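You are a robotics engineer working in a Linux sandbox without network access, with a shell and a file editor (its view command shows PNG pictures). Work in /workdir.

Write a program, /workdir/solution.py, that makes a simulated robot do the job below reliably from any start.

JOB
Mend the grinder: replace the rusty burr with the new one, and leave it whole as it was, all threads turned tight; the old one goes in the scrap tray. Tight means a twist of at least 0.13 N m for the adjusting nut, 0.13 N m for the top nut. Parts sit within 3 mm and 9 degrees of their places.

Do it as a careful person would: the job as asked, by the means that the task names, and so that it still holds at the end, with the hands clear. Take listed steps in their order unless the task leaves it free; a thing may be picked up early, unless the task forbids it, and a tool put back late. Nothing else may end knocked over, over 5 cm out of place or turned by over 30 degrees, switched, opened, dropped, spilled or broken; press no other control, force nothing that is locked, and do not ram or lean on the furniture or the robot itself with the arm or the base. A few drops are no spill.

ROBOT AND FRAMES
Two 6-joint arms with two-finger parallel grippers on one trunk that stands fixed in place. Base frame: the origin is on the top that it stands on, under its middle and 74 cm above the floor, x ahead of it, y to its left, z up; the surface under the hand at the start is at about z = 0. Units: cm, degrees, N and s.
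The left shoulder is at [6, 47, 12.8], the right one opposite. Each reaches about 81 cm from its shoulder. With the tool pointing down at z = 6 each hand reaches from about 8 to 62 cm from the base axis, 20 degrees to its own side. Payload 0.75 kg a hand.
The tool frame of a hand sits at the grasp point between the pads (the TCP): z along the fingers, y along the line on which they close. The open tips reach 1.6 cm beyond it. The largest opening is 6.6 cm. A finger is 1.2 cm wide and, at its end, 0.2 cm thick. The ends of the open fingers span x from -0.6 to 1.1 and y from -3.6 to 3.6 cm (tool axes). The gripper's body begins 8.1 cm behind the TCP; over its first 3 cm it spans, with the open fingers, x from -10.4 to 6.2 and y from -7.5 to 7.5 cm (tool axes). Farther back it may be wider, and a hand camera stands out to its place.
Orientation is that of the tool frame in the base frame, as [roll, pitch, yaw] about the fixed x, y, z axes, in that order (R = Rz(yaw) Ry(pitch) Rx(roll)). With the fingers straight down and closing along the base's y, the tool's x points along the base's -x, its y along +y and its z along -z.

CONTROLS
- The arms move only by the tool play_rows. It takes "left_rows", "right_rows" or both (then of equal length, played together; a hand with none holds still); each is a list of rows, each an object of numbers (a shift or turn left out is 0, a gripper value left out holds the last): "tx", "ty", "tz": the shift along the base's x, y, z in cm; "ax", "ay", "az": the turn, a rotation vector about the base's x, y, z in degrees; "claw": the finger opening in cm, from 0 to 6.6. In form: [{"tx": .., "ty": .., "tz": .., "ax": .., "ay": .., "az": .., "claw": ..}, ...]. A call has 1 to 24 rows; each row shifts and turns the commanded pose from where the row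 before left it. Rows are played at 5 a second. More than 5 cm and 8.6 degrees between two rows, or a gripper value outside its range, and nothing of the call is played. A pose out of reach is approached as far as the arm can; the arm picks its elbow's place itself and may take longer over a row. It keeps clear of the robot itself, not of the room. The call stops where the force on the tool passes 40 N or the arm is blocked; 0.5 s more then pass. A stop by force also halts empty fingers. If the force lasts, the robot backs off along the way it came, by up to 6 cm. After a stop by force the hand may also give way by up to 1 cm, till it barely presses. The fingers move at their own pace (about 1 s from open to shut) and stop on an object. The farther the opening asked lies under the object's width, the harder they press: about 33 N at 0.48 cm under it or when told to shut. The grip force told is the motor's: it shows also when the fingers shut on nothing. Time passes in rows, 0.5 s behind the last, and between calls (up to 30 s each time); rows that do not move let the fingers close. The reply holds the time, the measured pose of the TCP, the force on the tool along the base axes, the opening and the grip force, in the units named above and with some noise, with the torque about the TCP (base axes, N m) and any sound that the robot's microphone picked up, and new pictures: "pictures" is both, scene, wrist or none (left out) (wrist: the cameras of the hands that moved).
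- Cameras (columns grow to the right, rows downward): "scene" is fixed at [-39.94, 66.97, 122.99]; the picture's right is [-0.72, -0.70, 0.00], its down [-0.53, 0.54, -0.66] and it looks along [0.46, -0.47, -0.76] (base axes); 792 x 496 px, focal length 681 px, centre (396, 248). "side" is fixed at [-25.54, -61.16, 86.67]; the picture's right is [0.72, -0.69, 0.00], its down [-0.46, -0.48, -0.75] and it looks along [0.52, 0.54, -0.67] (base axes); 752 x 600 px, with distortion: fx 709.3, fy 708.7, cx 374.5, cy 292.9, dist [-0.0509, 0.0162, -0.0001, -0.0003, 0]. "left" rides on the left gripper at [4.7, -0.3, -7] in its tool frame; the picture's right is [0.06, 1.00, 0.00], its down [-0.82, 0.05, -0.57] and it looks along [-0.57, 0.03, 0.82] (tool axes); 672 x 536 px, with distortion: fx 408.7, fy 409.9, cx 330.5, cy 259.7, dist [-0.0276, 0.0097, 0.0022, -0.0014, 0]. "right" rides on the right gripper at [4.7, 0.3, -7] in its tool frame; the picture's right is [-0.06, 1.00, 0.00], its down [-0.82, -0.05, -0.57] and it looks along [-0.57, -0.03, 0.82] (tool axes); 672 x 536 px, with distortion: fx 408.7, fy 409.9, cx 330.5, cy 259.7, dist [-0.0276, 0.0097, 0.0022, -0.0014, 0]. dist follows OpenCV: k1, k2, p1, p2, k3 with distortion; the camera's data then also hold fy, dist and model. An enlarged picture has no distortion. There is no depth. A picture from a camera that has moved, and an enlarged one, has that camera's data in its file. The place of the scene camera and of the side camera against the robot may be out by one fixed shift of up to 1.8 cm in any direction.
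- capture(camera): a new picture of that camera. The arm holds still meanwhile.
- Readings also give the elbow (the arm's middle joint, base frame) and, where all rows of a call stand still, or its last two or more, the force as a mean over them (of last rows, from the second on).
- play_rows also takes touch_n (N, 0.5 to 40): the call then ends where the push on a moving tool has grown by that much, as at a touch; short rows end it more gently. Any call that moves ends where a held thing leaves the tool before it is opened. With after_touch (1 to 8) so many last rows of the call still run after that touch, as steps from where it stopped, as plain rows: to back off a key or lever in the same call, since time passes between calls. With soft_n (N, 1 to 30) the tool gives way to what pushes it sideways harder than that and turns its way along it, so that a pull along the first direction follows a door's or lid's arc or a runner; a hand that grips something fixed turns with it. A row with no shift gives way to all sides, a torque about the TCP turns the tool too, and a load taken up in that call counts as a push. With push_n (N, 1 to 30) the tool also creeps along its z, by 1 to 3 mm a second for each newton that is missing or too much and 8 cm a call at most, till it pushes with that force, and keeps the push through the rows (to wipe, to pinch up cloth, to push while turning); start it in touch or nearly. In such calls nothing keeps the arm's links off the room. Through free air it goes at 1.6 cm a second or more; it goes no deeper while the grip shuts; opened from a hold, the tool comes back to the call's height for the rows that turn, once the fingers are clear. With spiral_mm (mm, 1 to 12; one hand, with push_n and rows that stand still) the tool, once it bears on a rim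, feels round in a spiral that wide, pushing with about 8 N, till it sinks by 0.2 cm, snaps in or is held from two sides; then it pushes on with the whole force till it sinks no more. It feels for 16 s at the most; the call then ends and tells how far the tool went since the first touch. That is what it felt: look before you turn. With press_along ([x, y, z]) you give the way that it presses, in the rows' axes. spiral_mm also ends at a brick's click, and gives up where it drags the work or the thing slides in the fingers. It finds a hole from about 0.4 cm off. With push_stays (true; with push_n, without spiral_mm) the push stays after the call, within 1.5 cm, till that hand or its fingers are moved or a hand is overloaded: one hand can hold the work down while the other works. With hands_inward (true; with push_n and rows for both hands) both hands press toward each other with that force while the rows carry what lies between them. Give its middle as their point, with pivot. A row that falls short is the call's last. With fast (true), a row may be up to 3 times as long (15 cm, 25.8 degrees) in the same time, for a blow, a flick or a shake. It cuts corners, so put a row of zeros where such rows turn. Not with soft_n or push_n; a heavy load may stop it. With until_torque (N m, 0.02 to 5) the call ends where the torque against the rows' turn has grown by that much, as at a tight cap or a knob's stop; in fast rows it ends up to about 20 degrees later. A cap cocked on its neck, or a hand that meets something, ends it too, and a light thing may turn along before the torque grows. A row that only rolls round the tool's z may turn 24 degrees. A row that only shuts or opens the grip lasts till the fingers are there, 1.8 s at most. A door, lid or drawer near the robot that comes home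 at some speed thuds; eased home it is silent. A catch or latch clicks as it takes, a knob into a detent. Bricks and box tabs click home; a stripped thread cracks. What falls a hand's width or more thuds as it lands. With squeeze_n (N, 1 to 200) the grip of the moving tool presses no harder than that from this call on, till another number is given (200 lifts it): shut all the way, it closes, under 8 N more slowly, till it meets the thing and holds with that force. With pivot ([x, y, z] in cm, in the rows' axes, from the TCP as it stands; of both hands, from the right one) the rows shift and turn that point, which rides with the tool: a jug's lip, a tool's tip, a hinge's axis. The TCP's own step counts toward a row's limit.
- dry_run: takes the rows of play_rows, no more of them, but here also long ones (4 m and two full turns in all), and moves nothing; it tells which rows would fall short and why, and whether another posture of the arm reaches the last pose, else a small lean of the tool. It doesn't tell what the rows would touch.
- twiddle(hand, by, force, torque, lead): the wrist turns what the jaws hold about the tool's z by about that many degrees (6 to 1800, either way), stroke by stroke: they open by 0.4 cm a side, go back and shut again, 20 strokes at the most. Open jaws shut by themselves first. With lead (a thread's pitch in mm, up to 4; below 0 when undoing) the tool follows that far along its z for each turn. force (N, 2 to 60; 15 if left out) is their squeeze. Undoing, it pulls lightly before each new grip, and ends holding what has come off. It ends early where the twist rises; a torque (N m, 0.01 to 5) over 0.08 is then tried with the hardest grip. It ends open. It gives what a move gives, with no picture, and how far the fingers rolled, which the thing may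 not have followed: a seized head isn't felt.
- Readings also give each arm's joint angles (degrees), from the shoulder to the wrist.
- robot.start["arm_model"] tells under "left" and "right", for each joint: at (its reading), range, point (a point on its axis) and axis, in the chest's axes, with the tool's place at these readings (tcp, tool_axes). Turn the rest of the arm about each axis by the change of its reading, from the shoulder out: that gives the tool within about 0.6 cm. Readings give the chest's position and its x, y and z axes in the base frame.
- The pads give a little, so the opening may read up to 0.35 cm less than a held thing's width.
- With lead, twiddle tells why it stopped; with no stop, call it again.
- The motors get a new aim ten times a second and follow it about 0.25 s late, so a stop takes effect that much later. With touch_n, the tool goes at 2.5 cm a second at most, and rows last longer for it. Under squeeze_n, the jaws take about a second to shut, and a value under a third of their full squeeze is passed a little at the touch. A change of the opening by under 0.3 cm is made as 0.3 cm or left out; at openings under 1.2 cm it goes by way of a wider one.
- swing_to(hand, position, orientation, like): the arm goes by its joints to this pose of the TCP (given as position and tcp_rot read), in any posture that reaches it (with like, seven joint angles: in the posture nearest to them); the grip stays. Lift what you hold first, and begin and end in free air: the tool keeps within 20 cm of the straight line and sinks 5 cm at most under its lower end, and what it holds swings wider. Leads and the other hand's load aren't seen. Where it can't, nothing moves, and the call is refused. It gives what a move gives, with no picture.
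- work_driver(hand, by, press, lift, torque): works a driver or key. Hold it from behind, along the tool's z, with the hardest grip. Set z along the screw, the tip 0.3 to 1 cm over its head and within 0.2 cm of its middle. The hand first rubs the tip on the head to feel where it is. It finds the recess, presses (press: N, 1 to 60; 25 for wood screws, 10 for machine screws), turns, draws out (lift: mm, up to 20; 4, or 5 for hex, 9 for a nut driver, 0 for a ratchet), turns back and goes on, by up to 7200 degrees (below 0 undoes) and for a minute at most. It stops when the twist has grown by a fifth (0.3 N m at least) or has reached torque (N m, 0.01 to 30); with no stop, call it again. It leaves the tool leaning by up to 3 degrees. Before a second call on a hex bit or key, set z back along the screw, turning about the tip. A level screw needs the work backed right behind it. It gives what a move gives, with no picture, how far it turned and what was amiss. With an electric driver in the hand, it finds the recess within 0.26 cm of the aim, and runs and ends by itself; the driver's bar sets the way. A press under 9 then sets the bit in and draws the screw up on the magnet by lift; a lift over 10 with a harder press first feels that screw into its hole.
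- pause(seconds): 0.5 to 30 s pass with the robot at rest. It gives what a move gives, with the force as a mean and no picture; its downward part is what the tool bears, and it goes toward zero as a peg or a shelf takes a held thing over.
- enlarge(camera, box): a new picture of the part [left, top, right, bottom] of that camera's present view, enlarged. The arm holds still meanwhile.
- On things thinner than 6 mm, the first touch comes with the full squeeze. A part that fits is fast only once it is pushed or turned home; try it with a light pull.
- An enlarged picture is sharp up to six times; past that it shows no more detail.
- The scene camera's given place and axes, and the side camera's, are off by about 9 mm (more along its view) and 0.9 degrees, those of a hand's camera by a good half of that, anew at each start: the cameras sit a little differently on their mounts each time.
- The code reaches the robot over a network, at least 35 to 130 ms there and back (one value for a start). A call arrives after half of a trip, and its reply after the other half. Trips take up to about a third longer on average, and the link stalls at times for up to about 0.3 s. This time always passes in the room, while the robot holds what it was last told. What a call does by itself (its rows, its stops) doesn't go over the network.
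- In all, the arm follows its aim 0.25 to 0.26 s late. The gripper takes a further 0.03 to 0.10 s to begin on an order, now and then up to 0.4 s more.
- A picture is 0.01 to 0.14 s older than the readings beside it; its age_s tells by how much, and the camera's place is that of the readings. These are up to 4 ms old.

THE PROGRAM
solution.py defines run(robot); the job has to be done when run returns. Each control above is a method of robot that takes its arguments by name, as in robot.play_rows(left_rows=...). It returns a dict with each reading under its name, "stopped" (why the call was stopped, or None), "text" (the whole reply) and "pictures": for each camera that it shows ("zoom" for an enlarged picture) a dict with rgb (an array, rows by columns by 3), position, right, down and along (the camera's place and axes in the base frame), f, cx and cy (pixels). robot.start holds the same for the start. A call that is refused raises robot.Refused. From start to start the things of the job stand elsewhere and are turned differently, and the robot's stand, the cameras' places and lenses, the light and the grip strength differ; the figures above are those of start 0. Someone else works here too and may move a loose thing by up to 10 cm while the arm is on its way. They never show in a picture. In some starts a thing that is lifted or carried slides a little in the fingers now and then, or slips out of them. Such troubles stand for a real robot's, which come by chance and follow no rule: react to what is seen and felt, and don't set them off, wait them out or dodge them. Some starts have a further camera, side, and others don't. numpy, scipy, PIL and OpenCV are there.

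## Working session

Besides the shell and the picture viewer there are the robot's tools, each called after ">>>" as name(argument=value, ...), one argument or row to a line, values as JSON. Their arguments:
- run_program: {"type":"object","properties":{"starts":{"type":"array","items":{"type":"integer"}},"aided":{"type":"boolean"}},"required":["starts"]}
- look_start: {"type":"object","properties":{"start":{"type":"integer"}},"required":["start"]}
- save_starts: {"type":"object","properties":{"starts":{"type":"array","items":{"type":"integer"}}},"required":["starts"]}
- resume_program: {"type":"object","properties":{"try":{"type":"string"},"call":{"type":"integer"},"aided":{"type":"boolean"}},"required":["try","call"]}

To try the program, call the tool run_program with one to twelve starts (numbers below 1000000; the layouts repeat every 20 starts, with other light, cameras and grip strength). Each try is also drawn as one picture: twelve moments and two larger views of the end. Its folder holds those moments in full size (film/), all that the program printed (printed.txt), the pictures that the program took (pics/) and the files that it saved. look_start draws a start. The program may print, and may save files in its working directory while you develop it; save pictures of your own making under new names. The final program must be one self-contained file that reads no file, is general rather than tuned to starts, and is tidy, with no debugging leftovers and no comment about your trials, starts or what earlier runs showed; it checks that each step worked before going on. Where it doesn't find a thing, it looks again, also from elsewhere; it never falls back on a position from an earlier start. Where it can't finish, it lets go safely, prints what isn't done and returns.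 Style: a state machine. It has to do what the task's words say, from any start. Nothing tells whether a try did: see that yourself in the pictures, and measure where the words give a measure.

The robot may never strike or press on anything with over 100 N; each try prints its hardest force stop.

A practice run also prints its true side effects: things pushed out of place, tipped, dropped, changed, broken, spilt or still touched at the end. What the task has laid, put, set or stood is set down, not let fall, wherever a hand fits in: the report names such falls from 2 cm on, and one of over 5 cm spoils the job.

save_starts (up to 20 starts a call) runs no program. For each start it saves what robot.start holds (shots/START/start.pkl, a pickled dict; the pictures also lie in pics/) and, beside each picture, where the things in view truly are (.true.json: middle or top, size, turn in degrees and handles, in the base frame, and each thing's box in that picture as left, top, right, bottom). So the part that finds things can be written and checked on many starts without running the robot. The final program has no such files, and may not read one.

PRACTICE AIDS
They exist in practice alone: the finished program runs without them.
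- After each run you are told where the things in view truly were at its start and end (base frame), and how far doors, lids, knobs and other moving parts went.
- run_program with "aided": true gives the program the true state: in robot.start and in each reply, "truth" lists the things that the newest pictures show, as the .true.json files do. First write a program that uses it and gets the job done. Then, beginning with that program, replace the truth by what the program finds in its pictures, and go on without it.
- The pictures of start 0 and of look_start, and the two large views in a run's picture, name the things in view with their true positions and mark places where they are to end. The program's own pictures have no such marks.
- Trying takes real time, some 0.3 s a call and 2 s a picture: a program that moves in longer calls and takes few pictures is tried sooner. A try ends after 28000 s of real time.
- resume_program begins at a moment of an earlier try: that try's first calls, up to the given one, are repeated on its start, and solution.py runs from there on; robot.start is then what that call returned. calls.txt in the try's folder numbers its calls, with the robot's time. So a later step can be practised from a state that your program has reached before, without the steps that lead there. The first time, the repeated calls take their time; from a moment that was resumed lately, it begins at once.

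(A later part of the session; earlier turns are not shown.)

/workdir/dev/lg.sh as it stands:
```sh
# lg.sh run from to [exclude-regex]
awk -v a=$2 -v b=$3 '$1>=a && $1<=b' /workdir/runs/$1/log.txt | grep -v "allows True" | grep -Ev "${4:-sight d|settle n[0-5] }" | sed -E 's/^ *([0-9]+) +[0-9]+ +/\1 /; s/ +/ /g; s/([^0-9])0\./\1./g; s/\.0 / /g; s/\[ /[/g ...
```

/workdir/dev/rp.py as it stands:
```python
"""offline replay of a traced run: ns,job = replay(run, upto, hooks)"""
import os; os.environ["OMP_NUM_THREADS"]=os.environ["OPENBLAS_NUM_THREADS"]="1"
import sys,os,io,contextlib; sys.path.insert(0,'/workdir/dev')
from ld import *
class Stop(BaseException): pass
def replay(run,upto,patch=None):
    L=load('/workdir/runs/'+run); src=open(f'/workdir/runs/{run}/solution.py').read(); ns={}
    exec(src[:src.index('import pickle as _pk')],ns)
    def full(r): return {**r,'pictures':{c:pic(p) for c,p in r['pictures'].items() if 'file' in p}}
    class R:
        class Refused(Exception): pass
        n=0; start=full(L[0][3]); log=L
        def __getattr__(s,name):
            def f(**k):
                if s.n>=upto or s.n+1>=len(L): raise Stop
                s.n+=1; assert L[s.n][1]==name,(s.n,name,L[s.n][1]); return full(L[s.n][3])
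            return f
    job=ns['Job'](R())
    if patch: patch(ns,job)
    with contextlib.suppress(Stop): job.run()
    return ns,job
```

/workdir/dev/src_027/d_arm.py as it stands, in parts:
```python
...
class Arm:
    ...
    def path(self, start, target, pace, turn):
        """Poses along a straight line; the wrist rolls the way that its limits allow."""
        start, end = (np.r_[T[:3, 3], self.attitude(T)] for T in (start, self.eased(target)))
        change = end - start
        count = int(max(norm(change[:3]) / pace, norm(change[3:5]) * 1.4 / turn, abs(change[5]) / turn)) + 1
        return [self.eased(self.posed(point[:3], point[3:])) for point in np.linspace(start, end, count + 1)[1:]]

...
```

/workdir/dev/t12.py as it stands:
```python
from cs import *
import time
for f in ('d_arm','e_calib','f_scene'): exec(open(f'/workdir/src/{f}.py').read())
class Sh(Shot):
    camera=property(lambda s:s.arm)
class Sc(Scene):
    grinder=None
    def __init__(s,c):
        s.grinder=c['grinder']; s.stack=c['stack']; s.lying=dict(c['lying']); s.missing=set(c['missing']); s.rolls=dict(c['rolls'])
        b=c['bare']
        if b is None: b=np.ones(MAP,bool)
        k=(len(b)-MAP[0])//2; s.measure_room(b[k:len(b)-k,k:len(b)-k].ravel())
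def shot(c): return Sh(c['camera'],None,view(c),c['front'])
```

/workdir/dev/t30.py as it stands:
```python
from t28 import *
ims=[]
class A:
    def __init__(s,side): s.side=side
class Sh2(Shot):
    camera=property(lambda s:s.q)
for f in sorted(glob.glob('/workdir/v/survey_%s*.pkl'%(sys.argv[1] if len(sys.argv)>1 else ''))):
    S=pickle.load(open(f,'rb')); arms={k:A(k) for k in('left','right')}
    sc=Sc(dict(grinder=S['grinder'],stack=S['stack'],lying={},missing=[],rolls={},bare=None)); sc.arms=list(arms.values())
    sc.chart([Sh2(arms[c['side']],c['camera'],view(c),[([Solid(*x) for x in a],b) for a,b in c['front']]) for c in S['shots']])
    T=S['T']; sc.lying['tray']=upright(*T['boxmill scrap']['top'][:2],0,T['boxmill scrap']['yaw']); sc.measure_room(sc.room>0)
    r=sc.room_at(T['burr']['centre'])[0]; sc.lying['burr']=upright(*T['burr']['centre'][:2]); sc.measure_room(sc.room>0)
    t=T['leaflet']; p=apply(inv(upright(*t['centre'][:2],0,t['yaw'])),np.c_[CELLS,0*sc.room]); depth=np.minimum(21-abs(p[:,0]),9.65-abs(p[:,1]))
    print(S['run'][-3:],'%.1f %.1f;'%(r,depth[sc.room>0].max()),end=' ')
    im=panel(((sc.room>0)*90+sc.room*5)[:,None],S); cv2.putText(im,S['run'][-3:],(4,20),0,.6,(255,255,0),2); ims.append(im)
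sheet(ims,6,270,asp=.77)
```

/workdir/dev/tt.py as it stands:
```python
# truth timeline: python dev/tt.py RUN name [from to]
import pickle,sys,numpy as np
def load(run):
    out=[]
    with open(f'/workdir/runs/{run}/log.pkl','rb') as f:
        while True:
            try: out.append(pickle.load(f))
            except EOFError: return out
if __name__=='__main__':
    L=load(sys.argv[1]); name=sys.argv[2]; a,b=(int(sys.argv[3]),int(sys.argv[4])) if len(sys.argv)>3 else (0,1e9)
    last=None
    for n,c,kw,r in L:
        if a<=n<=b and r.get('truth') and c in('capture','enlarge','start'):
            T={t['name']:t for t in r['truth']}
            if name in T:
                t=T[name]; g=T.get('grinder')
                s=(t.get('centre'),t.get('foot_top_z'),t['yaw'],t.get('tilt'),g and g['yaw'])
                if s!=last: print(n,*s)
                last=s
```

View /workdir/v/a.jpg

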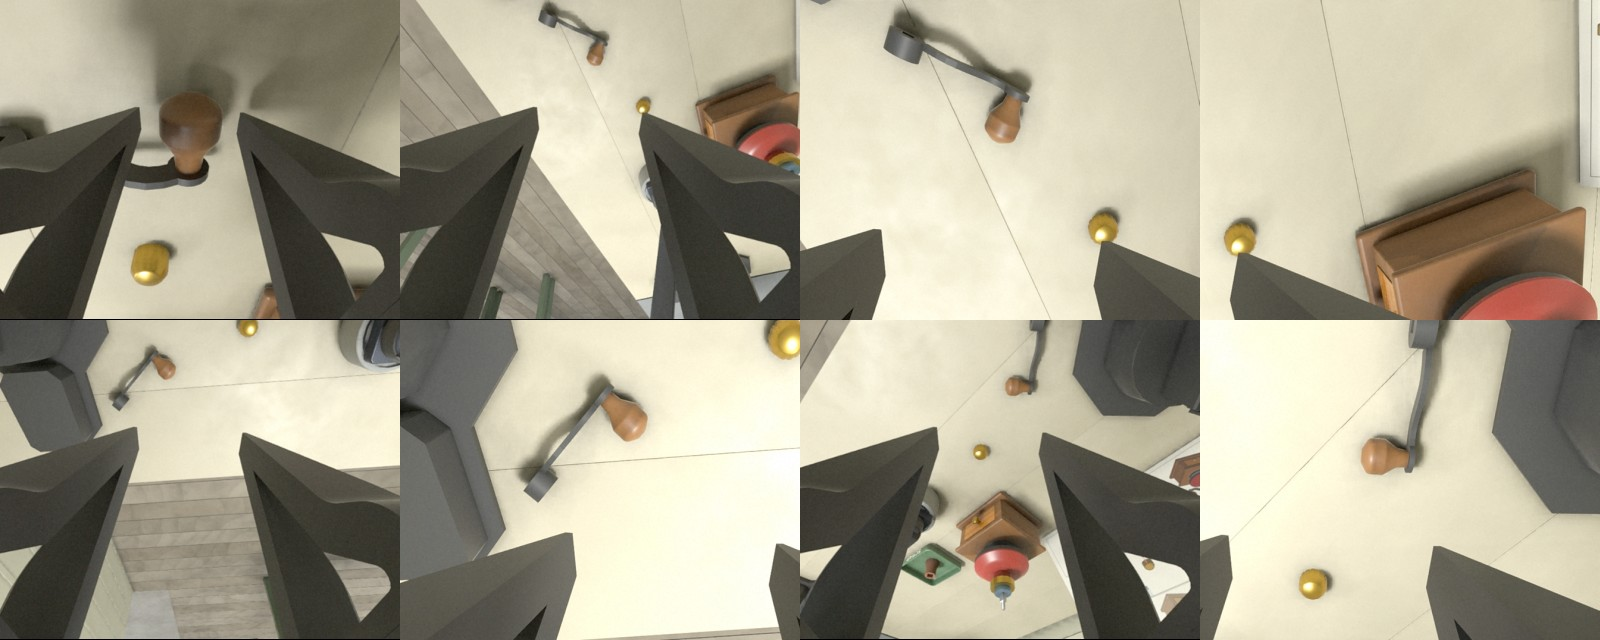

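```bash
cd /workdir && W=170 bash dev/lg.sh 027_start300 1096 1116 "sight d"; W=170 bash dev/lg.sh 027_start300 1137 1156 "sight d"; python - <<'E'
import sys; sys.path.insert(0,'/workdir/dev')
from tt import load
for n,c,kw,r in load('027_start300'):
    if n in(1096,1097,1099,1100,1103,1105,1107,1108,1109,1110,1111,1112,1137,1150,1175,1187):
        T={t['name']:t for t in r.get('truth') or []}.get('grinder crank',{})
        print(n,c,r.get('left_position'),r.get('left_tcp_rot'),r.get('left_opening'),T.get('centre'),T.get('foot_top_z'),T.get('tilt'))
E
grep -h "##" runs/025_start*/log.txt | grep crank
```

```text
1096 close w2.46 g32 F[1.4 .6 5.8] roll 127 
1097 hold d[-. . -. . . -.] on [-16.06 -14.05 4.1] y68 t85.5 T[[7.5, 23.9] z2.6 y-21 t86] 
1097 -- pick_up left grinder [17.53 7.67 270.13] T[[16.6, 7.7] z y-90 t0] 
1097 == park crank
1101 hold d[-. . -. . . -.] on [-22.77 1.69 5.14] y0 t33.8 T[[19.7, 26.4] z4.3 y-88 t34] 
1102 settle n1 [.04 .15 .17] 
1110 creep False to .54 [.28 1.02 .94] Fz 0 1 1 2 2 2 6 13 Fxy [1.3 -.5] 
1115 creep to 5.27 [.17 .03 .62] Fz -4 -3 -3 Fxy [.5 .3] 
1115 -- park left grinder [17.53 7.67 270.13] T[[16.6, 7.7] z y-90 t0] 
1115 == search collar
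1137 close w2.46 g32 F[-1.1 1. .5] roll -125 
1138 hold d[. . . -. -. -.] on [-22.89 2.46 4.19] y-2 t86.3 T[[21.2, 26.4] z2.8 y-92 t87] 
1138 -- pick_up left grinder [17.53 7.67 270.13] T[[16.6, 7.7] z y-90 t0] 
1138 == park crank
1142 hold d[. . . -. -. -.] on [-16.52 -21.99 5.62] y89 t56.5 T[[-1.0, 25.8] z4.4 y t57] 
1143 settle n1 [.07 .17 .37] 
1150 creep False to .93 [.12 1.05 .28] Fz 1 0 -0 0 0 1 6 Fxy [1.2 1.1] 
1155 creep to 4.97 [.07 .08 .44] Fz -3 -4 -3 Fxy [-1.7 -.1] 
1155 -- park left grinder [17.53 7.67 270.13] T[[16.6, 7.7] z y-90 t0] 
1155 == search collar
1096 play_rows [12.48, 23.84, 2.41] [179.2, -8.2, -114.2] 2.46 [7.6, 23.7, 1.3] [-0.2, 2.9] 87
1097 play_rows [12.49, 24.03, 5.24] [179.2, -7.6, -114.5] 2.46 [7.5, 23.9, 4.2] [2.6, 5.7] 86
1099 play_rows [12.92, 24.0, 25.78] [179.5, -6.9, -113.5] 2.46 [7.7, 23.8, 24.7] [23.2, 26.3] 86
1100 play_rows [20.16, 22.51, 25.99] [175.7, 42.7, 177.9] 2.46 [19.3, 26.4, 24.0] [21.5, 26.5] 35
1103 play_rows [20.51, 22.06, 5.87] [177.1, 44.3, 177.4] 2.46 [19.5, 26.4, 3.6] [1.3, 6.0] 34
1105 play_rows [20.51, 22.13, 5.47] [177.1, 44.3, 177.3] 2.46 [19.5, 26.5, 3.3] [0.9, 5.7] 34
1107 play_rows [20.58, 22.12, 4.88] [177.2, 44.3, 177.3] 2.46 [19.6, 26.5, 2.6] [0.3, 5.0] 34
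1108 play_rows [20.62, 22.06, 4.6] [177.2, 44.3, 177.2] 2.46 [19.6, 26.4, 2.4] [0.0, 4.8] 34
1109 play_rows [20.6, 22.02, 4.41] [176.7, 44.7, 176.2] 2.46 [19.6, 26.4, 2.3] [-0.2, 4.8] 35
1110 play_rows [20.73, 22.03, 4.37] [177.3, 45.1, 176.9] 2.46 [19.8, 26.4, 2.3] [-0.2, 4.8] 39
1111 play_rows [20.63, 21.99, 4.36] [177.2, 45.0, 176.8] 2.46 [19.7, 26.4, 2.3] [-0.2, 4.8] 39
1112 play_rows [20.58, 21.97, 4.37] [177.1, 45.1, 176.5] 3.94 [21.2, 26.4, 1.4] [-0.3, 3.1] 83
1137 play_rows [22.25, 22.69, 2.5] [-177.7, 0.5, -2.7] 2.46 [21.3, 26.4, 1.4] [-0.2, 2.9] 86
1150 play_rows [4.39, 26.54, 3.6] [179.5, -32.4, 88.5] 2.46 [-1.0, 26.2, 2.0] [-0.3, 4.4] 59
1175 play_rows [4.13, 28.05, 2.47] [178.9, -2.3, 84.7] 2.46 [-1.2, 27.1, 1.3] [-0.2, 2.9] 87
1187 play_rows [4.46, 28.42, 3.66] [179.6, -32.4, 88.0] 2.46 [-0.9, 28.0, 2.1] [-0.2, 4.3] 58
 722 1038 ## laid crank [40. 28.] tilt 70
 755 1080 ## laid crank [40. 26.] tilt 86
 857 1296 ## OK crank T[[35.1, 22.9] z0.0 y-45.0 t0]
 885 1314 ## OK crank T[[32.1, 21.9] z0.0 y-90.0 t0]
1264 1774 ## laid crank [40. 34.] tilt 70
1291 1820 ## laid crank [12. 20.] tilt 90
1386 1964 ## OK crank T[[37.3, 27.1] z0.0 y-45.0 t0]
 661  941 ## laid crank [40. 14.] tilt 70
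 733 1029 ## laid crank [14. 26.] tilt 90
 817 1150 ## OK crank T[[37.2, 26.6] z0.0 y-45.0 t0]
```

```bash
cd /workdir && cat dev/hsurvey.py | head -30; time python dev/hsurvey.py 027_start300 027_start301 027_start304 027_start307 027_start308 027_start309 027_start313 027_start314 2>&1 | tail -3; cd dev; sed -i 's/sheet(ims,6,270,asp=.77)/sheet(ims,4,380,asp=.77)/' t30.py; python t30.py 027; grep -n "def panel" -A12 t28.py
```

```text
# harvest survey shots (cameras, fronts) of runs -> v/survey_RUN.pkl
import sys,glob,pickle; sys.path.insert(0,'/workdir/dev')
from rp import *
src='\n'.join(open(f).read() for f in sorted(glob.glob('/workdir/dev/src_026/*.py'))); ns={}; exec(src,ns)
for run in sys.argv[1:]:
    L=load('/workdir/runs/'+run)
    def full(r): return {**r,'pictures':{c:pic(p) for c,p in r['pictures'].items() if 'file' in p}}
    class R:
        class Refused(Exception): pass
        n=0; start=full(L[0][3])
        def __getattr__(s,name):
            def f(**k):
                while name!='capture' and L[s.n+1][1]=='capture' and name=='play_rows': return full(L[s.n][3])
                s.n+=1
                while L[s.n][1]!=name:
                    if 'left_position' in L[s.n][3]: job.arm.note(L[s.n][3])
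                    s.n+=1
                return full(L[s.n][3])
            return f
    rob=R(); job=ns['Job'](rob); num={}
    def shoot(s,arm,box=None):
        sh=ns['Shot'](arm,arm.q,arm.look(box),s.front(arm)); sh=sh._replace(q=arm.q); num[id(sh)]=rob.n; return sh
    def chart(s,shots):
        T={}
        for l in L[:60]:
            for t in l[3].get('truth') or []: T.setdefault(t['name'],t)
        pickle.dump(dict(run=run,T=T,grinder=s.grinder,stack=s.stack,shots=[dict(run=run,n=num[id(x)],side=x.arm.side,camera=x.camera,front=[([tuple(y) for y in a],b) for a,b in x.front]) for x in shots]),open(f'/workdir/v/survey_{run}.pkl','wb')); raise Stop
    ns['Scene'].shoot=shoot; ns['Scene'].chart=chart
    try: job.survey()
    except Stop: print(run,'ok',flush=True)
027_start309 ok
027_start313 ok
027_start314 ok
300 19.0 1.0; 301 17.9 0.4; 304 24.7 0.2; 307 -1.0 0.6; 308 21.1 1.1; 309 14.3 0.5; 313 12.1 0.6; 314 24.1 1.0; 9:def panel(a,d,S=3):
10-    im=cv2.resize(np.ascontiguousarray(a.reshape(*MAP,-1)*np.ones(3)).clip(0,255).astype(np.uint8),None,fx=S,fy=S,interpolation=0)
11-    px=lambda p:((np.array(p)-MIDDLE+EXTENT+.5)*S).astype(np.int32)
12-    t=d['T'].get('leaflet')
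13-    if t: cv2.polylines(im,[px(apply(upright(*t['centre'][:2],0,t['yaw']),[(21*a,9.65*b,0) for a,b in((1,1),(1,-1),(-1,-1),(-1,1))])[:,:2])],True,(255,0,0),1)
14-    cv2.circle(im,tuple(px(d['grinder'][:2,3]).tolist()),7*S,(255,120,0),1)
15-    return np.ascontiguousarray(im.transpose(1,0,2)[::-1,::-1][:85*S])
16-if __name__=='__main__':
17-    ims=[]
18-    for run,d in D.items():
19-        n=np.zeros(len(CELLS)); s=np.zeros((len(CELLS),3))
20-        for cells,off,col in offs(d):
21-            k=likeness(col,'black')<.35; n[cells[k]]+=1; s[cells[k]]+=off[k]
real	0m20.781s
user	0m20.648s
sys	0m0.349s
```

View /workdir/v/a.jpg

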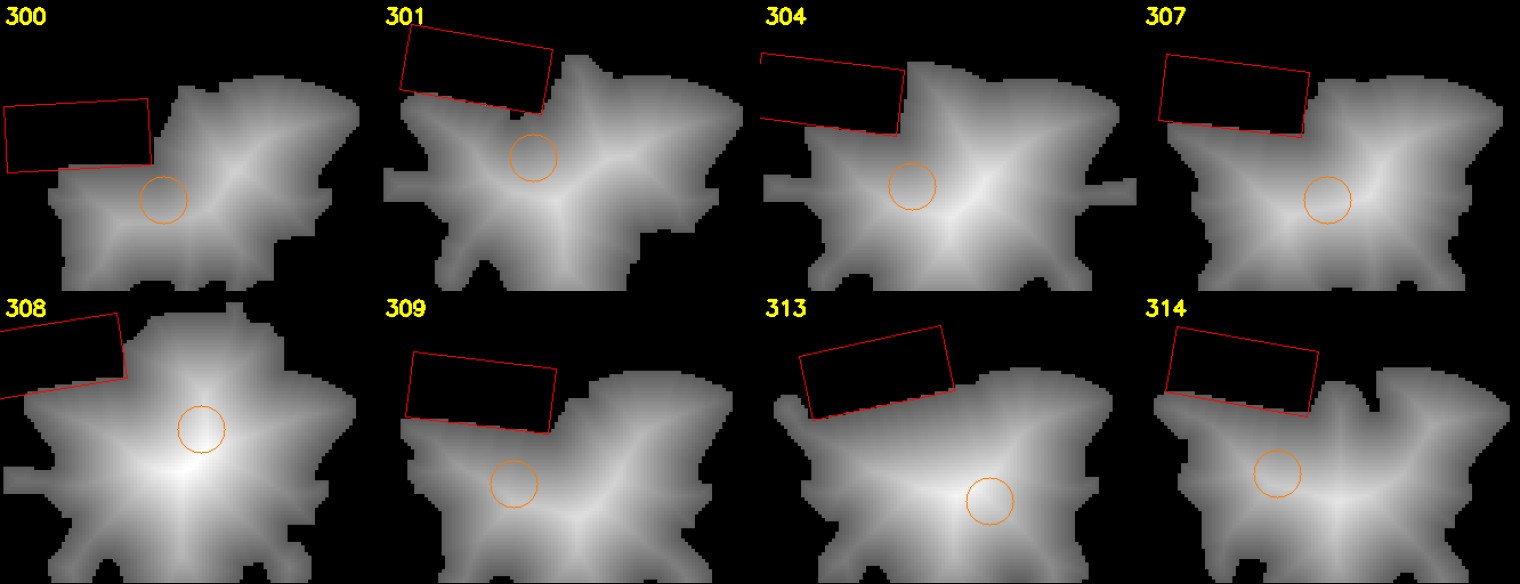

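```bash
cd /workdir && python dev/tt.py 027_start314 grinder | awk '{print $1,$2,$3,$7,$8}' | tr '\n' ';' | cut -c1-1500; echo; grep "==" runs/027_start314/log.txt | awk '{printf "%s:%s-%s ",$1,$4,$5}'; python - <<'E'
import sys; sys.path.insert(0,'/workdir/dev')
from tt import load
m=load('027_start314')[0][3]['arm_model']['left']; print(); print(m['range'])
E
```

```text
0 [21.7, 15.0, -53.0 0;794 [22.1, 15.0, -56.0 0;815 [22.3, 14.9, -57.0 0;824 [22.5, 14.9, -59.0 0;875 [23.1, 14.8, -63.0 0;922 [23.2, 14.7, -63.0 0;1211 [23.2, 14.7, -64.0 0;

0:survey-top 39:unscrew-top 124:lift_off-top 139:park-top 160:lift_off-crank 189:park-crank 208:lift_off-collar 241:park-collar 260:unscrew-adjusting 349:lift_off-adjusting 373:park-adjusting 392:lift_off-cover 444:park-cover 463:lift_off-rusty 523:scrap-rusty 545:pick_up-burr 569:fit_on-burr 641:pick_up-cover 659:fit_on-cover 704:pick_up-adjusting 725:fit_on-adjusting 759:screw_on-adjusting 922:pick_up-collar 945:fit_on-collar 980:pick_up-crank 998:fit_on-crank 1022:pick_up-top 1040:fit_on-top 1061:screw_on-top 1264:straighten-top 1282:screw_on-top 1329:straighten-top 1345:screw_on-top 1396:straighten-top 1413:screw_on-top 1459:inspect-top 
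[[-175.0, 175.0], [-104.0, 70.0], [0.0, 0.0], [2.0, 178.0], [-175.0, 175.0], [-105.0, 126.0], [-175.0, 175.0]]
```

```bash
cd /workdir && ls && wc -l src/*.py && cat src/g_plan.py
```

```text
__pycache__
dev
pics
runs
shots
solution.py
src
src_old
start0
v
   87 src/a_geom.py
  149 src/b_model.py
  281 src/c_vision.py
  318 src/d_arm.py
   63 src/e_calib.py
  350 src/f_scene.py
  130 src/g_plan.py
  484 src/h_job.py
 1862 total
# ---------------------------------------------------------------- choosing grips and places

SPARE_OPENING = 1.4     # how much wider than a part the fingers stand on their way round it
DETOUR = 6.0            # the awkwardness that is worth handing a part to the other arm
LEANS = (42, -30)       # the farthest that the hand leans close over the table: camera down, and camera up


def ranked(options):
    """Of (cost, choice) pairs, the choices that can be made, best first."""
    return [choice for cost, choice in sorted(options, key=lambda option: option[0]) if cost < np.inf]


class Planner:
    """Weighs the ways to hold, fit and put down one part by how awkward they are for an arm."""

    def __init__(self, scene, name):
        self.scene, self.name, self.part = scene, name, PARTS[name]
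        self.obstacles = scene.obstacles(name, *['tray'] * (name == 'rusty burr'))

    def strain(self, arm, tool, on_table=True):
        """Infinite where the pose is out of reach or the hand would strike something."""
        if not arm.reaches(tool):
            return np.inf
        balls = arm.balls(tool, self.part.width + SPARE_OPENING)
        overhang, height = balls[:, 3] - self.scene.room_at(balls), balls[:, 2] - balls[:, 3]
        cost = (arm.attitude(tool)[2] / 160) ** 2 + tilt_of(tool) / 6 + 0.2 * max(0, 4 - arm.spare(tool))
        cost += 0.25 * np.clip(overhang[height < TRAVEL] + 2, 0, 6).max(initial=0) ** 2
        if not on_table:
            return cost
        if np.any((overhang > height / 3)[:-FOREARM_BALLS]):
            return np.inf
        cost += 4 * sum(norm(twist_of(inv(tool) @ pose)) < 25 for pose in self.scene.mishaps)
        apart = balls[:, None, :3] - self.obstacles
        apart[..., 2] = np.maximum(apart[..., 2], 0)
        clearance = (norm(apart, axis=2).min(1) - balls[:, 3]).min()
        return cost + max(0, 2.5 - clearance) ** 2 if clearance > 0.3 else np.inf

    def holds(self):
        """Poses of the part in the hand, each with its drawback. The crank's arm is best kept in view."""
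        leans = (0, 4, 8, 12, -6, -12) if self.part.tips > 1 else (0, 4)
        faces = np.arange(-45, 46, 15) if self.part.period == 360 else np.arange(0, 360, 15)
        for face in faces:
            for lean in leans:
                tool = pointing_down((0, 0, self.part.tips + TIPS - PADS[2]), face, lean) @ frame(-PADS)
                yield inv(tool), abs(face) / 40 * (self.part.period == 360)

    def righting_holds(self, roll):
        """Holds on a part that has fallen over. The farther the hand leans to take it, the more it can tip it up."""
        for face in (90, -90):
            for taking, leaving in (LEANS, LEANS[::-1]):
                for share in (1, 0.7, 0.35, 0, -0.4):
                    lean = np.copysign(roll, leaving) + share * taking
                    yield inv(pointing_down(self.part.handle, face, lean) @ frame(-PADS)), abs(lean - leaving) / 3

    def knob_holds(self, favoured):
        """Arms and holds with a finger on either side of the fitted crank's knob, best first."""
        holds = [inv(pointing_down(self.part.handle, face, lean) @ frame(-PADS))
                 for face in (0, 180, 25, -25, 155, -155) for lean in (0, 8, -8, 16, -16)]
        pose = self.scene.on_shaft(self.part.seat)
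        return ranked((self.strain(arm, pose @ inv(hold), False) + 5 * abs(hold[1, 0]) + 2 * (arm is not favoured),
                       (arm, hold)) for arm in self.scene.arms for hold in holds)

    def along_shaft(self, arm, hold, yaw):
        tools = [self.scene.on_shaft(z, yaw) @ inv(hold) for z in (CLEAR, self.part.seat)]
        return max(self.strain(arm, tool, False) for tool in tools) if arm.reaches(tools[0]) else np.inf

    def goal(self, arm, hold):
        """The cost and the yaw of the best way to bring the held part to where it is to end, turned as it was."""
        if crosswise(hold):
            return np.inf, 0
        if self.name == 'rusty burr':
            middle = self.scene.lying['tray'][:2, 3]
            return min((self.strain(arm, upright(*middle, TRAY_FLOOR, yaw) @ inv(hold)), yaw)
                       for yaw in range(0, 360, 30))
        turned = 1.5 * (self.name in ('collar', 'cover'))
        return min((self.along_shaft(arm, hold, yaw) + turned * (yaw != 0), yaw)
                   for yaw in range(0, 360, self.part.period or 30))

    def lift_off(self, arm):
        """The best hold for taking the part off the shaft."""
        options = [(self.along_shaft(arm, hold, 0) + drawback, hold) for hold, drawback in self.holds()]
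        options = sorted((option for option in options if option[0] < np.inf), key=lambda option: option[0])
        if not options:
            raise Trouble(f'the {self.name} is out of reach')
        if self.name == 'rusty burr':
            options = [(cost + min(self.goal(arm, hold)[0], DETOUR), hold) for cost, hold in options[:30]]
        return min(options, key=lambda option: option[0])[1]

    def pick_ups(self, arms, detour):
        """Arms and holds for taking the part from the table, best first."""
        options, pose, roll = [], self.scene.pose_of(self.name), self.scene.rolls.get(self.name)
        for arm in arms:
            for hold, drawback in self.righting_holds(roll) if roll else self.holds():
                cost = self.strain(arm, pose @ inv(hold)) + drawback
                options += [(cost + min(self.goal(arm, hold)[0], detour), (arm, hold))] if cost < np.inf else []
        return ranked(options)

    def parkings(self, arm, partner=None):
        """Poses on bare table for the held part, best first. Those that both arms reach are kept for handing over."""
        spots = lattice(MIDDLE, BETWEEN + 4, 2)
        spots = spots[(spots[:, 0] > 0) & (self.scene.room_at(spots) > 3)]
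        stretch = np.max([norm(spots - each.shoulder[:2], axis=1) for each in (arm, partner or arm)], 0)
        remoteness = 0.06 * np.abs(stretch - 33) + 0.02 * norm(spots - self.scene.grinder[:2, 3], axis=1)
        if not partner:
            remoteness += 1.5 * np.all([norm(spots - each.shoulder[:2], axis=1) < 60 for each in self.scene.arms], 0)
        stance = np.eye(4)
        if crosswise(arm.hold):
            tipped = [pointing_down((0, 0, 0), 0, lean) @ arm.hold for lean in LEANS]
            stance = grounded(self.part.shape, max(tipped, key=lambda pose: pose[2, 2]))
        others, foot = cKDTree(self.scene.obstacles()[:, :2]), columns(self.part.shape)
        upright_holds = [hold for hold, _ in self.holds() if tilt_of(hold) < 1][::2]
        options = []
        for k in np.argsort(remoteness):
            if len(options) > 8 and remoteness[k] > min(cost for cost, _ in options):
                break
            here = []
            for yaw in range(0, 360, 45):
                pose = upright(*spots[k], 0, yaw) @ stance
                taken = apply(pose, foot)
                gap = min(others.query(taken[:, :2])[0].min(), self.scene.room_at(taken).min())
                if gap > 3:
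                    here.append((0.3 * max(0, 7 - gap) + self.strain(arm, pose @ inv(arm.hold)), pose))
            cost, pose = min(here, key=lambda option: option[0], default=(np.inf, None))
            if partner and cost < np.inf:
                cost += min(self.strain(partner, upright(*pose[:2, 3], 0, yaw_of(pose)) @ inv(hold))
                            for hold in upright_holds)
            options += [(cost + remoteness[k], pose)] if cost < np.inf else []
        return ranked(options)
```

```bash
cd /workdir && cat src/h_job.py
```

```text
# ---------------------------------------------------------------- the job

STROKE = 160.0          # how far the hand rolls to either side when it turns a nut
TIGHT = 0.195           # N m with which a nut is done up: well over what is asked, and under what the pads bear
CRANK_LEAD = 2.0        # how far the crank is set back, against the way that the top nut drags it
OVER_GRINDER = 20.6     # fingertips at this height are clear of the whole grinder
OVER_TABLE = 5.5        # and at this height of all that lies on the table
MOST_STEPS, MOST_TROUBLES = 300, 20
SEARCH_ROUND = [(10, 22), (10, -22), (36, 28), (32, 0), (36, -28)]

# Where a part is tried, one after the other, against the place at which the shaft is seen: x, y and yaw.
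TRIES = [(0, 0, 0), *[(*(0.07 * heading(a)), 0) for a in (0, 180, 60, 240, 120, 300)], (0, 0, 4), (0, 0, -4),
         *[(*(0.14 * heading(a)), 0) for a in (30, 210, 90, 270, 150, 330)]]


class Job:
    """A state machine: every state does one step, checks it and returns the next state."""

    def __init__(self, robot):
        self.robot = robot
        self.arms = [Arm(robot, side) for side in ('left', 'right')]
        self.scene = Scene(self.arms)
        self.nuts = {name: 'tight' for name, part in PARTS.items() if part.pitch}   # or 'running', or 'free'
        self.parked = set()
        self.crank_checks = 3
        self.troubles = 0

    def run(self):
        state = self.survey
        for _ in range(MOST_STEPS):
            try:
                state = state()
            except (Trouble, self.robot.Refused) as trouble:
                print(f'Trouble: {trouble}.')
                self.troubles += 1
                state = self.recover
            if state is None:
                return
            if self.troubles > MOST_TROUBLES:
                break
        self.give_up()

    @property
    def due(self):
        """The part that is to be brought to its place next, once the rusty burr is out."""
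        if 'rusty burr' in self.scene.stack:
            return None
        return ['burr', *UPPER_PARTS, None][len(self.scene.stack)] if self.scene.scrapped else 'rusty burr'

    # ---- states: finding out and deciding

    def survey(self):
        """Finds the grinder, the tray, the new burr and the bare table, and learns the arms' errors."""
        scene = self.scene = Scene(self.arms)
        x, y, turn = ((13, 24, 0), (20, 21, 25), (11, 30, 12))[self.troubles % 3]
        shots = []
        for arm in self.arms:
            self.arm, side = arm, np.sign(arm.shoulder[1])
            for yaw in (-130, -60, 10):
                arm.travel(pointing_down((x, y * side, 30), (yaw + turn) * side))
                shots.append(scene.shoot(arm))
            scene.fit_mount(arm, shots[-3:])
        fixed = [View(picture) for name, picture in self.robot.start['pictures'].items() if name in ('scene', 'side')]
        scene.guess_grinder([(shot.view, shot.camera) for shot in shots] + [(view, view.read) for view in fixed])
        worker, close = self.nearest(scene.grinder), []
        for arm in sorted(self.arms, key=lambda arm: arm is worker):
            self.use(arm)
            for _ in self.look_round(scene.grinder, TRAVEL):
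                close.append(scene.calibrate(arm, first=not close))
        if not close:
            raise Trouble('no hand can get a look at the grinder')
        scene.find_crank(close)
        scene.chart(close + shots)
        for name in ('tray', 'burr'):
            any(scene.spot(name, shot, BETWEEN, THINGS[name].sure) for shot in close + shots)
        return self.choose

    def choose(self):
        scene, top = self.scene, self.scene.top
        if scene.missing:
            return self.search
        if scene.held:
            return self.carry
        if 'rusty burr' in scene.stack or top and scene.stack[top] > PARTS[top].seat + PARTS[top].thread + 0.3:
            return self.lift_off if self.nuts.get(top, 'free') == 'free' else self.unscrew
        if self.nuts.get(top, 'tight') != 'tight':
            return self.screw_on
        if self.due:
            return self.pick_up
        return self.straighten if self.crank_checks else self.inspect

    def carry(self):
        """Decides whether the held part goes to its place or on the table."""
        name = self.scene.held
        arm = self.use(next(arm for arm in self.arms if arm.hold is not None))
        if name != self.due:
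            return self.park
        limit = np.inf if name in self.parked or arm is self.finisher(name) else DETOUR
        if Planner(self.scene, name).goal(arm, arm.hold)[0] >= limit:
            return self.park
        return self.scrap if name == 'rusty burr' else self.fit_on

    def search(self):
        """Looks for a missing thing, first where it was last and then all over the table."""
        scene = self.scene
        name = max(scene.missing)
        last = scene.lying[name][:2, 3]
        places = [place for place in SEARCH_ROUND if scene.room_at(place)[0] > 0]
        for place in [last, *sorted(places, key=lambda place: norm(place - last))]:
            arm = self.use(self.nearest(upright(*place)))
            for _ in self.look_round(upright(*place), TRAVEL + 5, first=self.troubles):
                if scene.seek(arm, name):
                    return self.choose
        self.troubles += MOST_TROUBLES // 2
        raise Trouble(f'the {name} is nowhere to be seen')

    def inspect(self):
        """Makes sure that the rusty burr is still in the tray."""
        scene = self.scene
        arm = self.use(self.nearest(scene.lying['tray']))
        next(self.look_round(scene.lying['tray'], TRAVEL), None)
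        for name in ('tray', 'rusty burr'):
            scene.locate(arm, name)
        return self.finish if scene.scrapped else self.choose

    # ---- states: at the grinder

    def unscrew(self):
        """Undoes the nut on top, till two strokes have begun at the very end of its thread."""
        name, part = self.scene.top, PARTS[self.scene.top]
        arm, rise, last_strokes = self.reach_round_nut(), part.pitch * STROKE / 180, 0
        self.nuts[name] = 'running'
        for _ in range(int(part.thread / rise) + 4):
            self.regrip(-STROKE)
            left = part.seat + part.thread - self.scene.stack[name]
            arm.spin(2 * STROKE, sink=-np.clip(left, 0, rise))
            last_strokes += left < 0.12
            if last_strokes == 2:
                break
        self.open(name)
        arm.spin(-arm.roll)
        self.nuts[name] = 'free'
        return self.choose

    def lift_off(self):
        """Draws the top part off the shaft, watching that the grinder stays on the table."""
        scene, name = self.scene, self.scene.top
        arm = self.use(self.nearest(scene.grinder))
        self.reach_round(Planner(scene, name).lift_off(arm))
        self.close(name)
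        start, way = arm.pose, CLEAR + 0.5 - scene.stack[name]
        scene.take(arm, name, scene.on_shaft(scene.stack[name]))
        for rise in np.linspace(0.8, way, int(way / 3) + 2):
            if not arm.creep(raised(start, rise), 0.5, 15) or scene.rise(arm, rise) > 0.4:
                arm.creep(start, 0.4, 5)
                self.leave_on_shaft('running')
                raise Trouble(f'the {name} does not come off')
        scene.measure_hold(arm)
        return self.choose

    def fit_on(self):
        """Slides the held part down the shaft, trying a little to the side where it catches."""
        scene, arm, name = self.scene, self.arm, self.scene.held
        rest = PARTS[name].seat + PARTS[name].thread
        yaw = Planner(scene, name).goal(arm, arm.hold)[1]

        def tool(z, x=0, y=0, turn=0):
            return scene.on_shaft(z, yaw) @ upright(x, y, 0, turn) @ inv(arm.hold)

        arm.travel(scene.open_view(arm, tool(CLEAR + 2), grinder_shape(scene.stack), scene.grinder))
        scene.sight(arm, afresh=True)
        scene.measure_hold(arm)
        arm.travel(tool(CLEAR + 0.5))
        arm.settle(tool(CLEAR), 0.15)
        height, lowest, tries = CLEAR, CLEAR, TRIES
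        while tries:
            offset, *tries = tries
            scene.sight(arm)
            scene.measure_hold(arm, closely=True)
            if height == CLEAR:
                arm.settle(tool(CLEAR, *offset), 0.05, 0.2)
            arm.creep(tool(rest - 0.6, *offset), 0.3, 5)
            height = (arm.pose @ arm.hold)[2, 3]
            if height < rest + 0.35:
                self.leave_on_shaft('free')
                self.gauge()
                return self.choose
            if height < lowest - 1:
                lowest, tries = height, TRIES
            height = min(height + 2, CLEAR)
            arm.creep(tool(height, *offset), 0.6)
        raise Trouble(f'the {name} does not go down the shaft')

    def screw_on(self):
        """Runs the nut on top down in whole strokes, and the last of the way in short steps till it is tight."""
        name, part = self.scene.top, PARTS[self.scene.top]
        arm, idle = self.reach_round_nut(), []
        for _ in range(5):
            arm.spin_on(-8)
            idle.append(arm.twist)
        for stroke in range(int(part.thread / part.pitch) + 8):
            self.regrip(STROKE)
            self.nuts[name], gap = 'running', self.scene.stack[name] - part.seat
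            if stroke == 3 and gap > part.thread - part.pitch:
                break
            if gap > 1.3 * part.pitch + 0.1:
                arm.spin(-2 * STROKE, sink=0.3, until_torque=0.3)
            elif self.tighten(np.median(idle)):
                self.open(name)
                self.gauge()
                if self.scene.stack[name] > part.seat + 0.2:
                    break
                self.nuts[name] = 'tight'
                return self.choose
        print(f'The {name} does not run down its thread, and is put on anew.')
        self.troubles += 1
        self.open(name)
        return self.refit_nut

    def refit_nut(self):
        self.unscrew()
        return self.lift_off

    def straighten(self):
        """Where the top nut has dragged the crank round by its play, narrows the fingers on the knob's right place."""
        scene, crank = self.scene, PARTS['crank']
        self.crank_checks -= 1

        def tool(rise=0.0):
            return scene.on_shaft(crank.seat + rise, CRANK_LEAD) @ inv(hold)

        for arm, hold in Planner(scene, 'crank').knob_holds(self.nearest(scene.grinder)):
            yaw = facing(tool())
            vantage = pointing_down(apply(scene.grinder, (4, 0, TRAVEL)) - (*(5 * heading(yaw)), 0), yaw)
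            if self.use(arm).allows(vantage) and arm.allows(tool()):
                break
        else:
            return self.choose
        arm.grip(6)
        arm.travel(vantage)
        if abs(scene.crank_turn(arm)) < 2.5:
            self.crank_checks = 0
            return self.choose
        arm.travel(tool(2.5))
        if not arm.creep(tool(0.3), 0.8, 8):
            raise Trouble('the fingers do not get round the knob')
        arm.settle(tool(), 0.08)
        self.nuts['top nut'] = 'running'
        for opening in (4, 3.3, crank.width + 0.1, 6):
            arm.grip(opening)
        return self.choose

    # ---- states: on the table

    def park(self):
        """Puts the held part down on bare table, within reach of the arm that is to carry it on.

        A part that has been picked up from its side is put down so nearly upright that it settles on its foot."""
        scene, arm, name = self.scene, self.arm, self.scene.held
        poses = Planner(scene, name).parkings(arm, self.finisher(name) if name == self.due else None)
        pose = next((pose for pose in poses[:15] if arm.allows(pose @ inv(arm.hold))), None)
        if pose is None:
            raise Trouble(f'there is no room for the {name}')
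        self.set_down(pose)
        self.parked.add(name)
        return self.choose

    def scrap(self):
        """Stands the rusty burr in the middle of the tray."""
        scene, arm = self.scene, self.arm
        yaw = Planner(scene, scene.held).goal(arm, arm.hold)[1]
        above = upright(*scene.lying['tray'][:2, 3], CLEAR + 2, yaw) @ inv(arm.hold)
        arm.travel(scene.open_view(arm, above, TRAY, scene.lying['tray']))
        if scene.locate(arm, 'tray'):
            self.set_down(upright(*scene.lying['tray'][:2, 3], TRAY_FLOOR, yaw))
        return self.choose

    def pick_up(self):
        """Takes the part that is due from the table."""
        scene, name, part = self.scene, self.due, PARTS[self.due]
        planner = Planner(scene, name)
        options = planner.pick_ups(self.arms, np.inf) * (name in self.parked) or planner.pick_ups(self.arms, DETOUR)

        def tool(tips=part.tips):
            return raised(scene.pose_of(name), tips - part.tips) @ inv(hold)

        for arm, hold in options[:60]:
            if self.use(arm).allows(tool()):
                break
        else:
            scene.missing.add(name)
            raise Trouble(f'no hand can get at the {name}')
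        arm.grip(part.width + SPARE_OPENING)
        arm.travel(tool(OVER_TABLE))
        if not scene.locate(arm, name):
            return self.pick_up
        arm.settle(tool(max(part.height, 2) + 0.8), 0.15, 0.3)
        if not (arm.creep(tool(part.tips + 0.4), 0.6, 6) and scene.locate(arm, name)):
            raise Trouble(f'the fingers do not get round the {name}')
        arm.settle(tool(), 0.08, 0.08)
        self.close(name)
        scene.take(arm, name, scene.pose_of(name))
        arm.glide(raised(arm.pose, 3), 1)
        scene.measure_hold(arm)
        return self.choose

    # ---- states: after trouble, and at the end

    def recover(self):
        """Gets the hand free and finds out what it still holds."""
        scene, arm = self.scene, self.arm
        arm.anchor()
        scene.mishaps.append(arm.pose)
        if scene.held and not arm.grips(PARTS[scene.held].width):
            scene.lose(*scene.let_go(arm))
        if not scene.held:
            arm.grip(max(arm.opening + SPARE_OPENING, 4.2))
        if arm.pose[2, 3] < TRAVEL - 2:
            arm.creep(raised(arm.pose, TRAVEL - 2 - arm.pose[2, 3]), 1)
        return self.survey if scene.room is None else self.take_stock

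    def take_stock(self):
        """Finds the grinder again and what is on top of its shaft."""
        scene = self.scene
        arm = self.use(min(self.arms, key=lambda arm: (arm.hold is not None, arm is not self.nearest(scene.grinder))))
        for name in scene.missing - {'tray'}:
            if norm((scene.lying[name] - scene.grinder)[:2, 3]) < 3:
                scene.put_on(name, PARTS[name].seat + PARTS[name].thread)
        for _ in self.look_round(scene.grinder, TRAVEL, first=self.troubles):
            scene.sight(arm, unsure=scene.top, afresh=True)
            if not scene.top or scene.gauge(arm):
                return self.choose
        if scene.top:
            scene.lose(scene.top, scene.grinder)
        return self.choose

    def finish(self):
        for arm in self.arms:
            self.retire(arm)
        print('The grinder is whole with its new burr, both nuts are tight, and the rusty burr is in the tray.')

    def give_up(self):
        """Sets down what is held, takes the hands away and tells what is left to do."""
        scene = self.scene
        steps = [self.recover, *[lambda: scene.held and self.carry() and self.park()] * 3]
        for step in steps + [lambda arm=arm: self.retire(arm) for arm in self.arms]:
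            with suppress(Trouble, self.robot.Refused):
                step()
        undone = [f'the {name} is not on the grinder' for name in ['burr', *UPPER_PARTS] if name not in scene.stack]
        undone += [f'the {name} is not tight' for name, state in self.nuts.items() if state != 'tight']
        undone += ['the rusty burr is not seen in the tray'] * (not scene.scrapped)
        print('Not done: ' + '; '.join(undone) + '.')

    # ---- moves that the states share

    def nearest(self, pose):
        return min(self.arms, key=lambda arm: norm(pose[:2, 3] - arm.shoulder[:2]))

    def finisher(self, name):
        """The arm that is nearest to where the part is to end."""
        return self.nearest(self.scene.lying['tray'] if name == 'rusty burr' else self.scene.grinder)

    def retire(self, arm):
        self.arm = arm
        rest = pointing_down((25, 42 * np.sign(arm.shoulder[1]), TRAVEL + 6), 0)
        if norm((arm.pose - rest)[:3, 3]) > 4:
            arm.travel(rest)

    def use(self, arm):
        """Takes the other arm out of this one's way."""
        self.retire(next(other for other in self.arms if other is not arm))
        self.arm = arm
        return arm

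    def look_round(self, pose, height, first=0):
        """Takes the hand to one vantage point after another from which its camera shows that place."""
        arm, place = self.arm, pose[:2, 3]
        outward, beyond = arm.outward(place), max(0, norm(place - arm.shoulder[:2]) - 55)
        for roll, back, over in np.roll([(0, 8, 3), (-70, 5, 0), (70, 5, 0)], -first, 0):
            yaw = outward + roll / (1 + beyond / 5)
            vantage = pointing_down((*(place - back * heading(yaw) - beyond * heading(outward)), height + over), yaw)
            if arm.allows(vantage):
                arm.travel(vantage)
                yield vantage

    def gauge(self):
        """Measures the height of the top part, which has to be on the shaft."""
        if not self.scene.gauge(self.arm):
            raise Trouble(f'the {self.scene.top} is not to be seen on the shaft')

    def reach_round(self, hold):
        """Brings the open fingers round the top part, so that they would hold it like that."""
        scene, arm, name = self.scene, self.arm, self.scene.top

        def tool(tips=0.0):
            return scene.on_shaft(max(scene.stack[name], tips - PARTS[name].tips)) @ inv(hold)

        arm.grip(PARTS[name].width + SPARE_OPENING)
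        if np.any(arm.miss(tool()) > (0.5, 0.5, 60)):
            arm.travel(tool(OVER_GRINDER + 0.6))
            scene.sight(arm, unsure=None if name == 'cover' else name, afresh=True)
            arm.travel(tool(OVER_GRINDER))
            arm.settle(tool(OVER_GRINDER), 0.15, 0.3)
            if not arm.creep(raised(tool(), 0.3), 0.8, 8):
                raise Trouble(f'the fingers do not get round the {name}')
        else:
            arm.spin(wrap(facing(tool()) - facing(arm.pose)))
        self.gauge()
        arm.settle(tool(), 0.07, 0.1)

    def on_axis(self, yaw):
        """The tool pose for turning the nut on top."""
        scene = self.scene
        return pointing_down(scene.on_shaft(scene.stack[scene.top] + PARTS[scene.top].tips + TIPS)[:3, 3], yaw)

    def reach_round_nut(self):
        scene = self.scene
        arm = self.use(self.nearest(scene.grinder))
        self.reach_round(inv(self.on_axis(arm.outward(scene.grinder[:2, 3]))) @ scene.on_shaft(scene.stack[scene.top]))
        return arm

    def regrip(self, roll):
        """Lets go of the nut, rolls the wrist to that side and grips the nut again, right on the wrist's axis."""
        arm, name = self.arm, self.scene.top
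        self.open(name)
        arm.spin(roll - arm.roll)
        self.gauge()
        arm.settle(self.on_axis(facing(arm.pose)), 0.07)
        self.close(name)

    def tighten(self, idle):
        """One stroke in short steps. True once the twist, less that of the empty hand, shows the nut to be tight."""
        arm, twists = self.arm, [0.1]
        arm.spin(0, sink=0.3 + PARTS[self.scene.top].pitch)
        while arm.roll > -STROKE:
            arm.spin_on(-3 if max(twists[-3:]) > 0.08 else -8)
            twists.append((arm.steady_twist() if arm.twist - idle > 0.12 else arm.twist) - idle)
            if twists[-1] > TIGHT or min(twists[-5:]) > TIGHT - 0.035:
                return True
            if twists[-1] < max(twists) - 0.05 > 0.1:
                break
        return False

    def close(self, name):
        self.arm.grip(0)
        if not self.arm.grips(PARTS[name].width):
            raise Trouble(f'the fingers have not closed on the {name}')

    def open(self, name):
        if self.arm.opening < PARTS[name].width + 0.5:
            self.arm.relax()
            self.arm.grip(PARTS[name].width + SPARE_OPENING)

    def leave_on_shaft(self, thread):
        """Lets go of the held part on the shaft; a nut is then in that state."""
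        name, pose = self.scene.let_go(self.arm)
        self.scene.put_on(name, pose[2, 3])
        if name in self.nuts:
            self.nuts[name] = thread
        self.open(name)

    def set_down(self, pose):
        """Lowers the held part till it is felt to stand, lets go, and sees where it is."""
        scene, arm, name = self.scene, self.arm, self.scene.held
        arm.travel(raised(pose, OVER_TABLE - 1) @ inv(arm.hold))
        scene.measure_hold(arm)
        arm.settle(raised(pose, 1.8) @ inv(arm.hold), 0.25, 0.3)
        arm.creep(raised(pose, -1.2) @ inv(arm.hold), 0.3, 5)
        if (arm.pose @ arm.hold - pose)[2, 3] > 0.65:
            scene.bar(pose[:2, 3])
            raise Trouble(f'something is in the way of the {name}')
        scene.lying[name] = levelled(scene.let_go(arm)[1])
        self.open(name)
        arm.creep(raised(arm.pose, max(PARTS[name].height - PARTS[name].tips + 1, 2.5)), 1.2)
        if pose[2, 2] > 0.999:
            scene.locate(arm, name)
        else:
            scene.lose(name, pose)
            self.troubles += 1


def run(robot):
    Job(robot).run()
```

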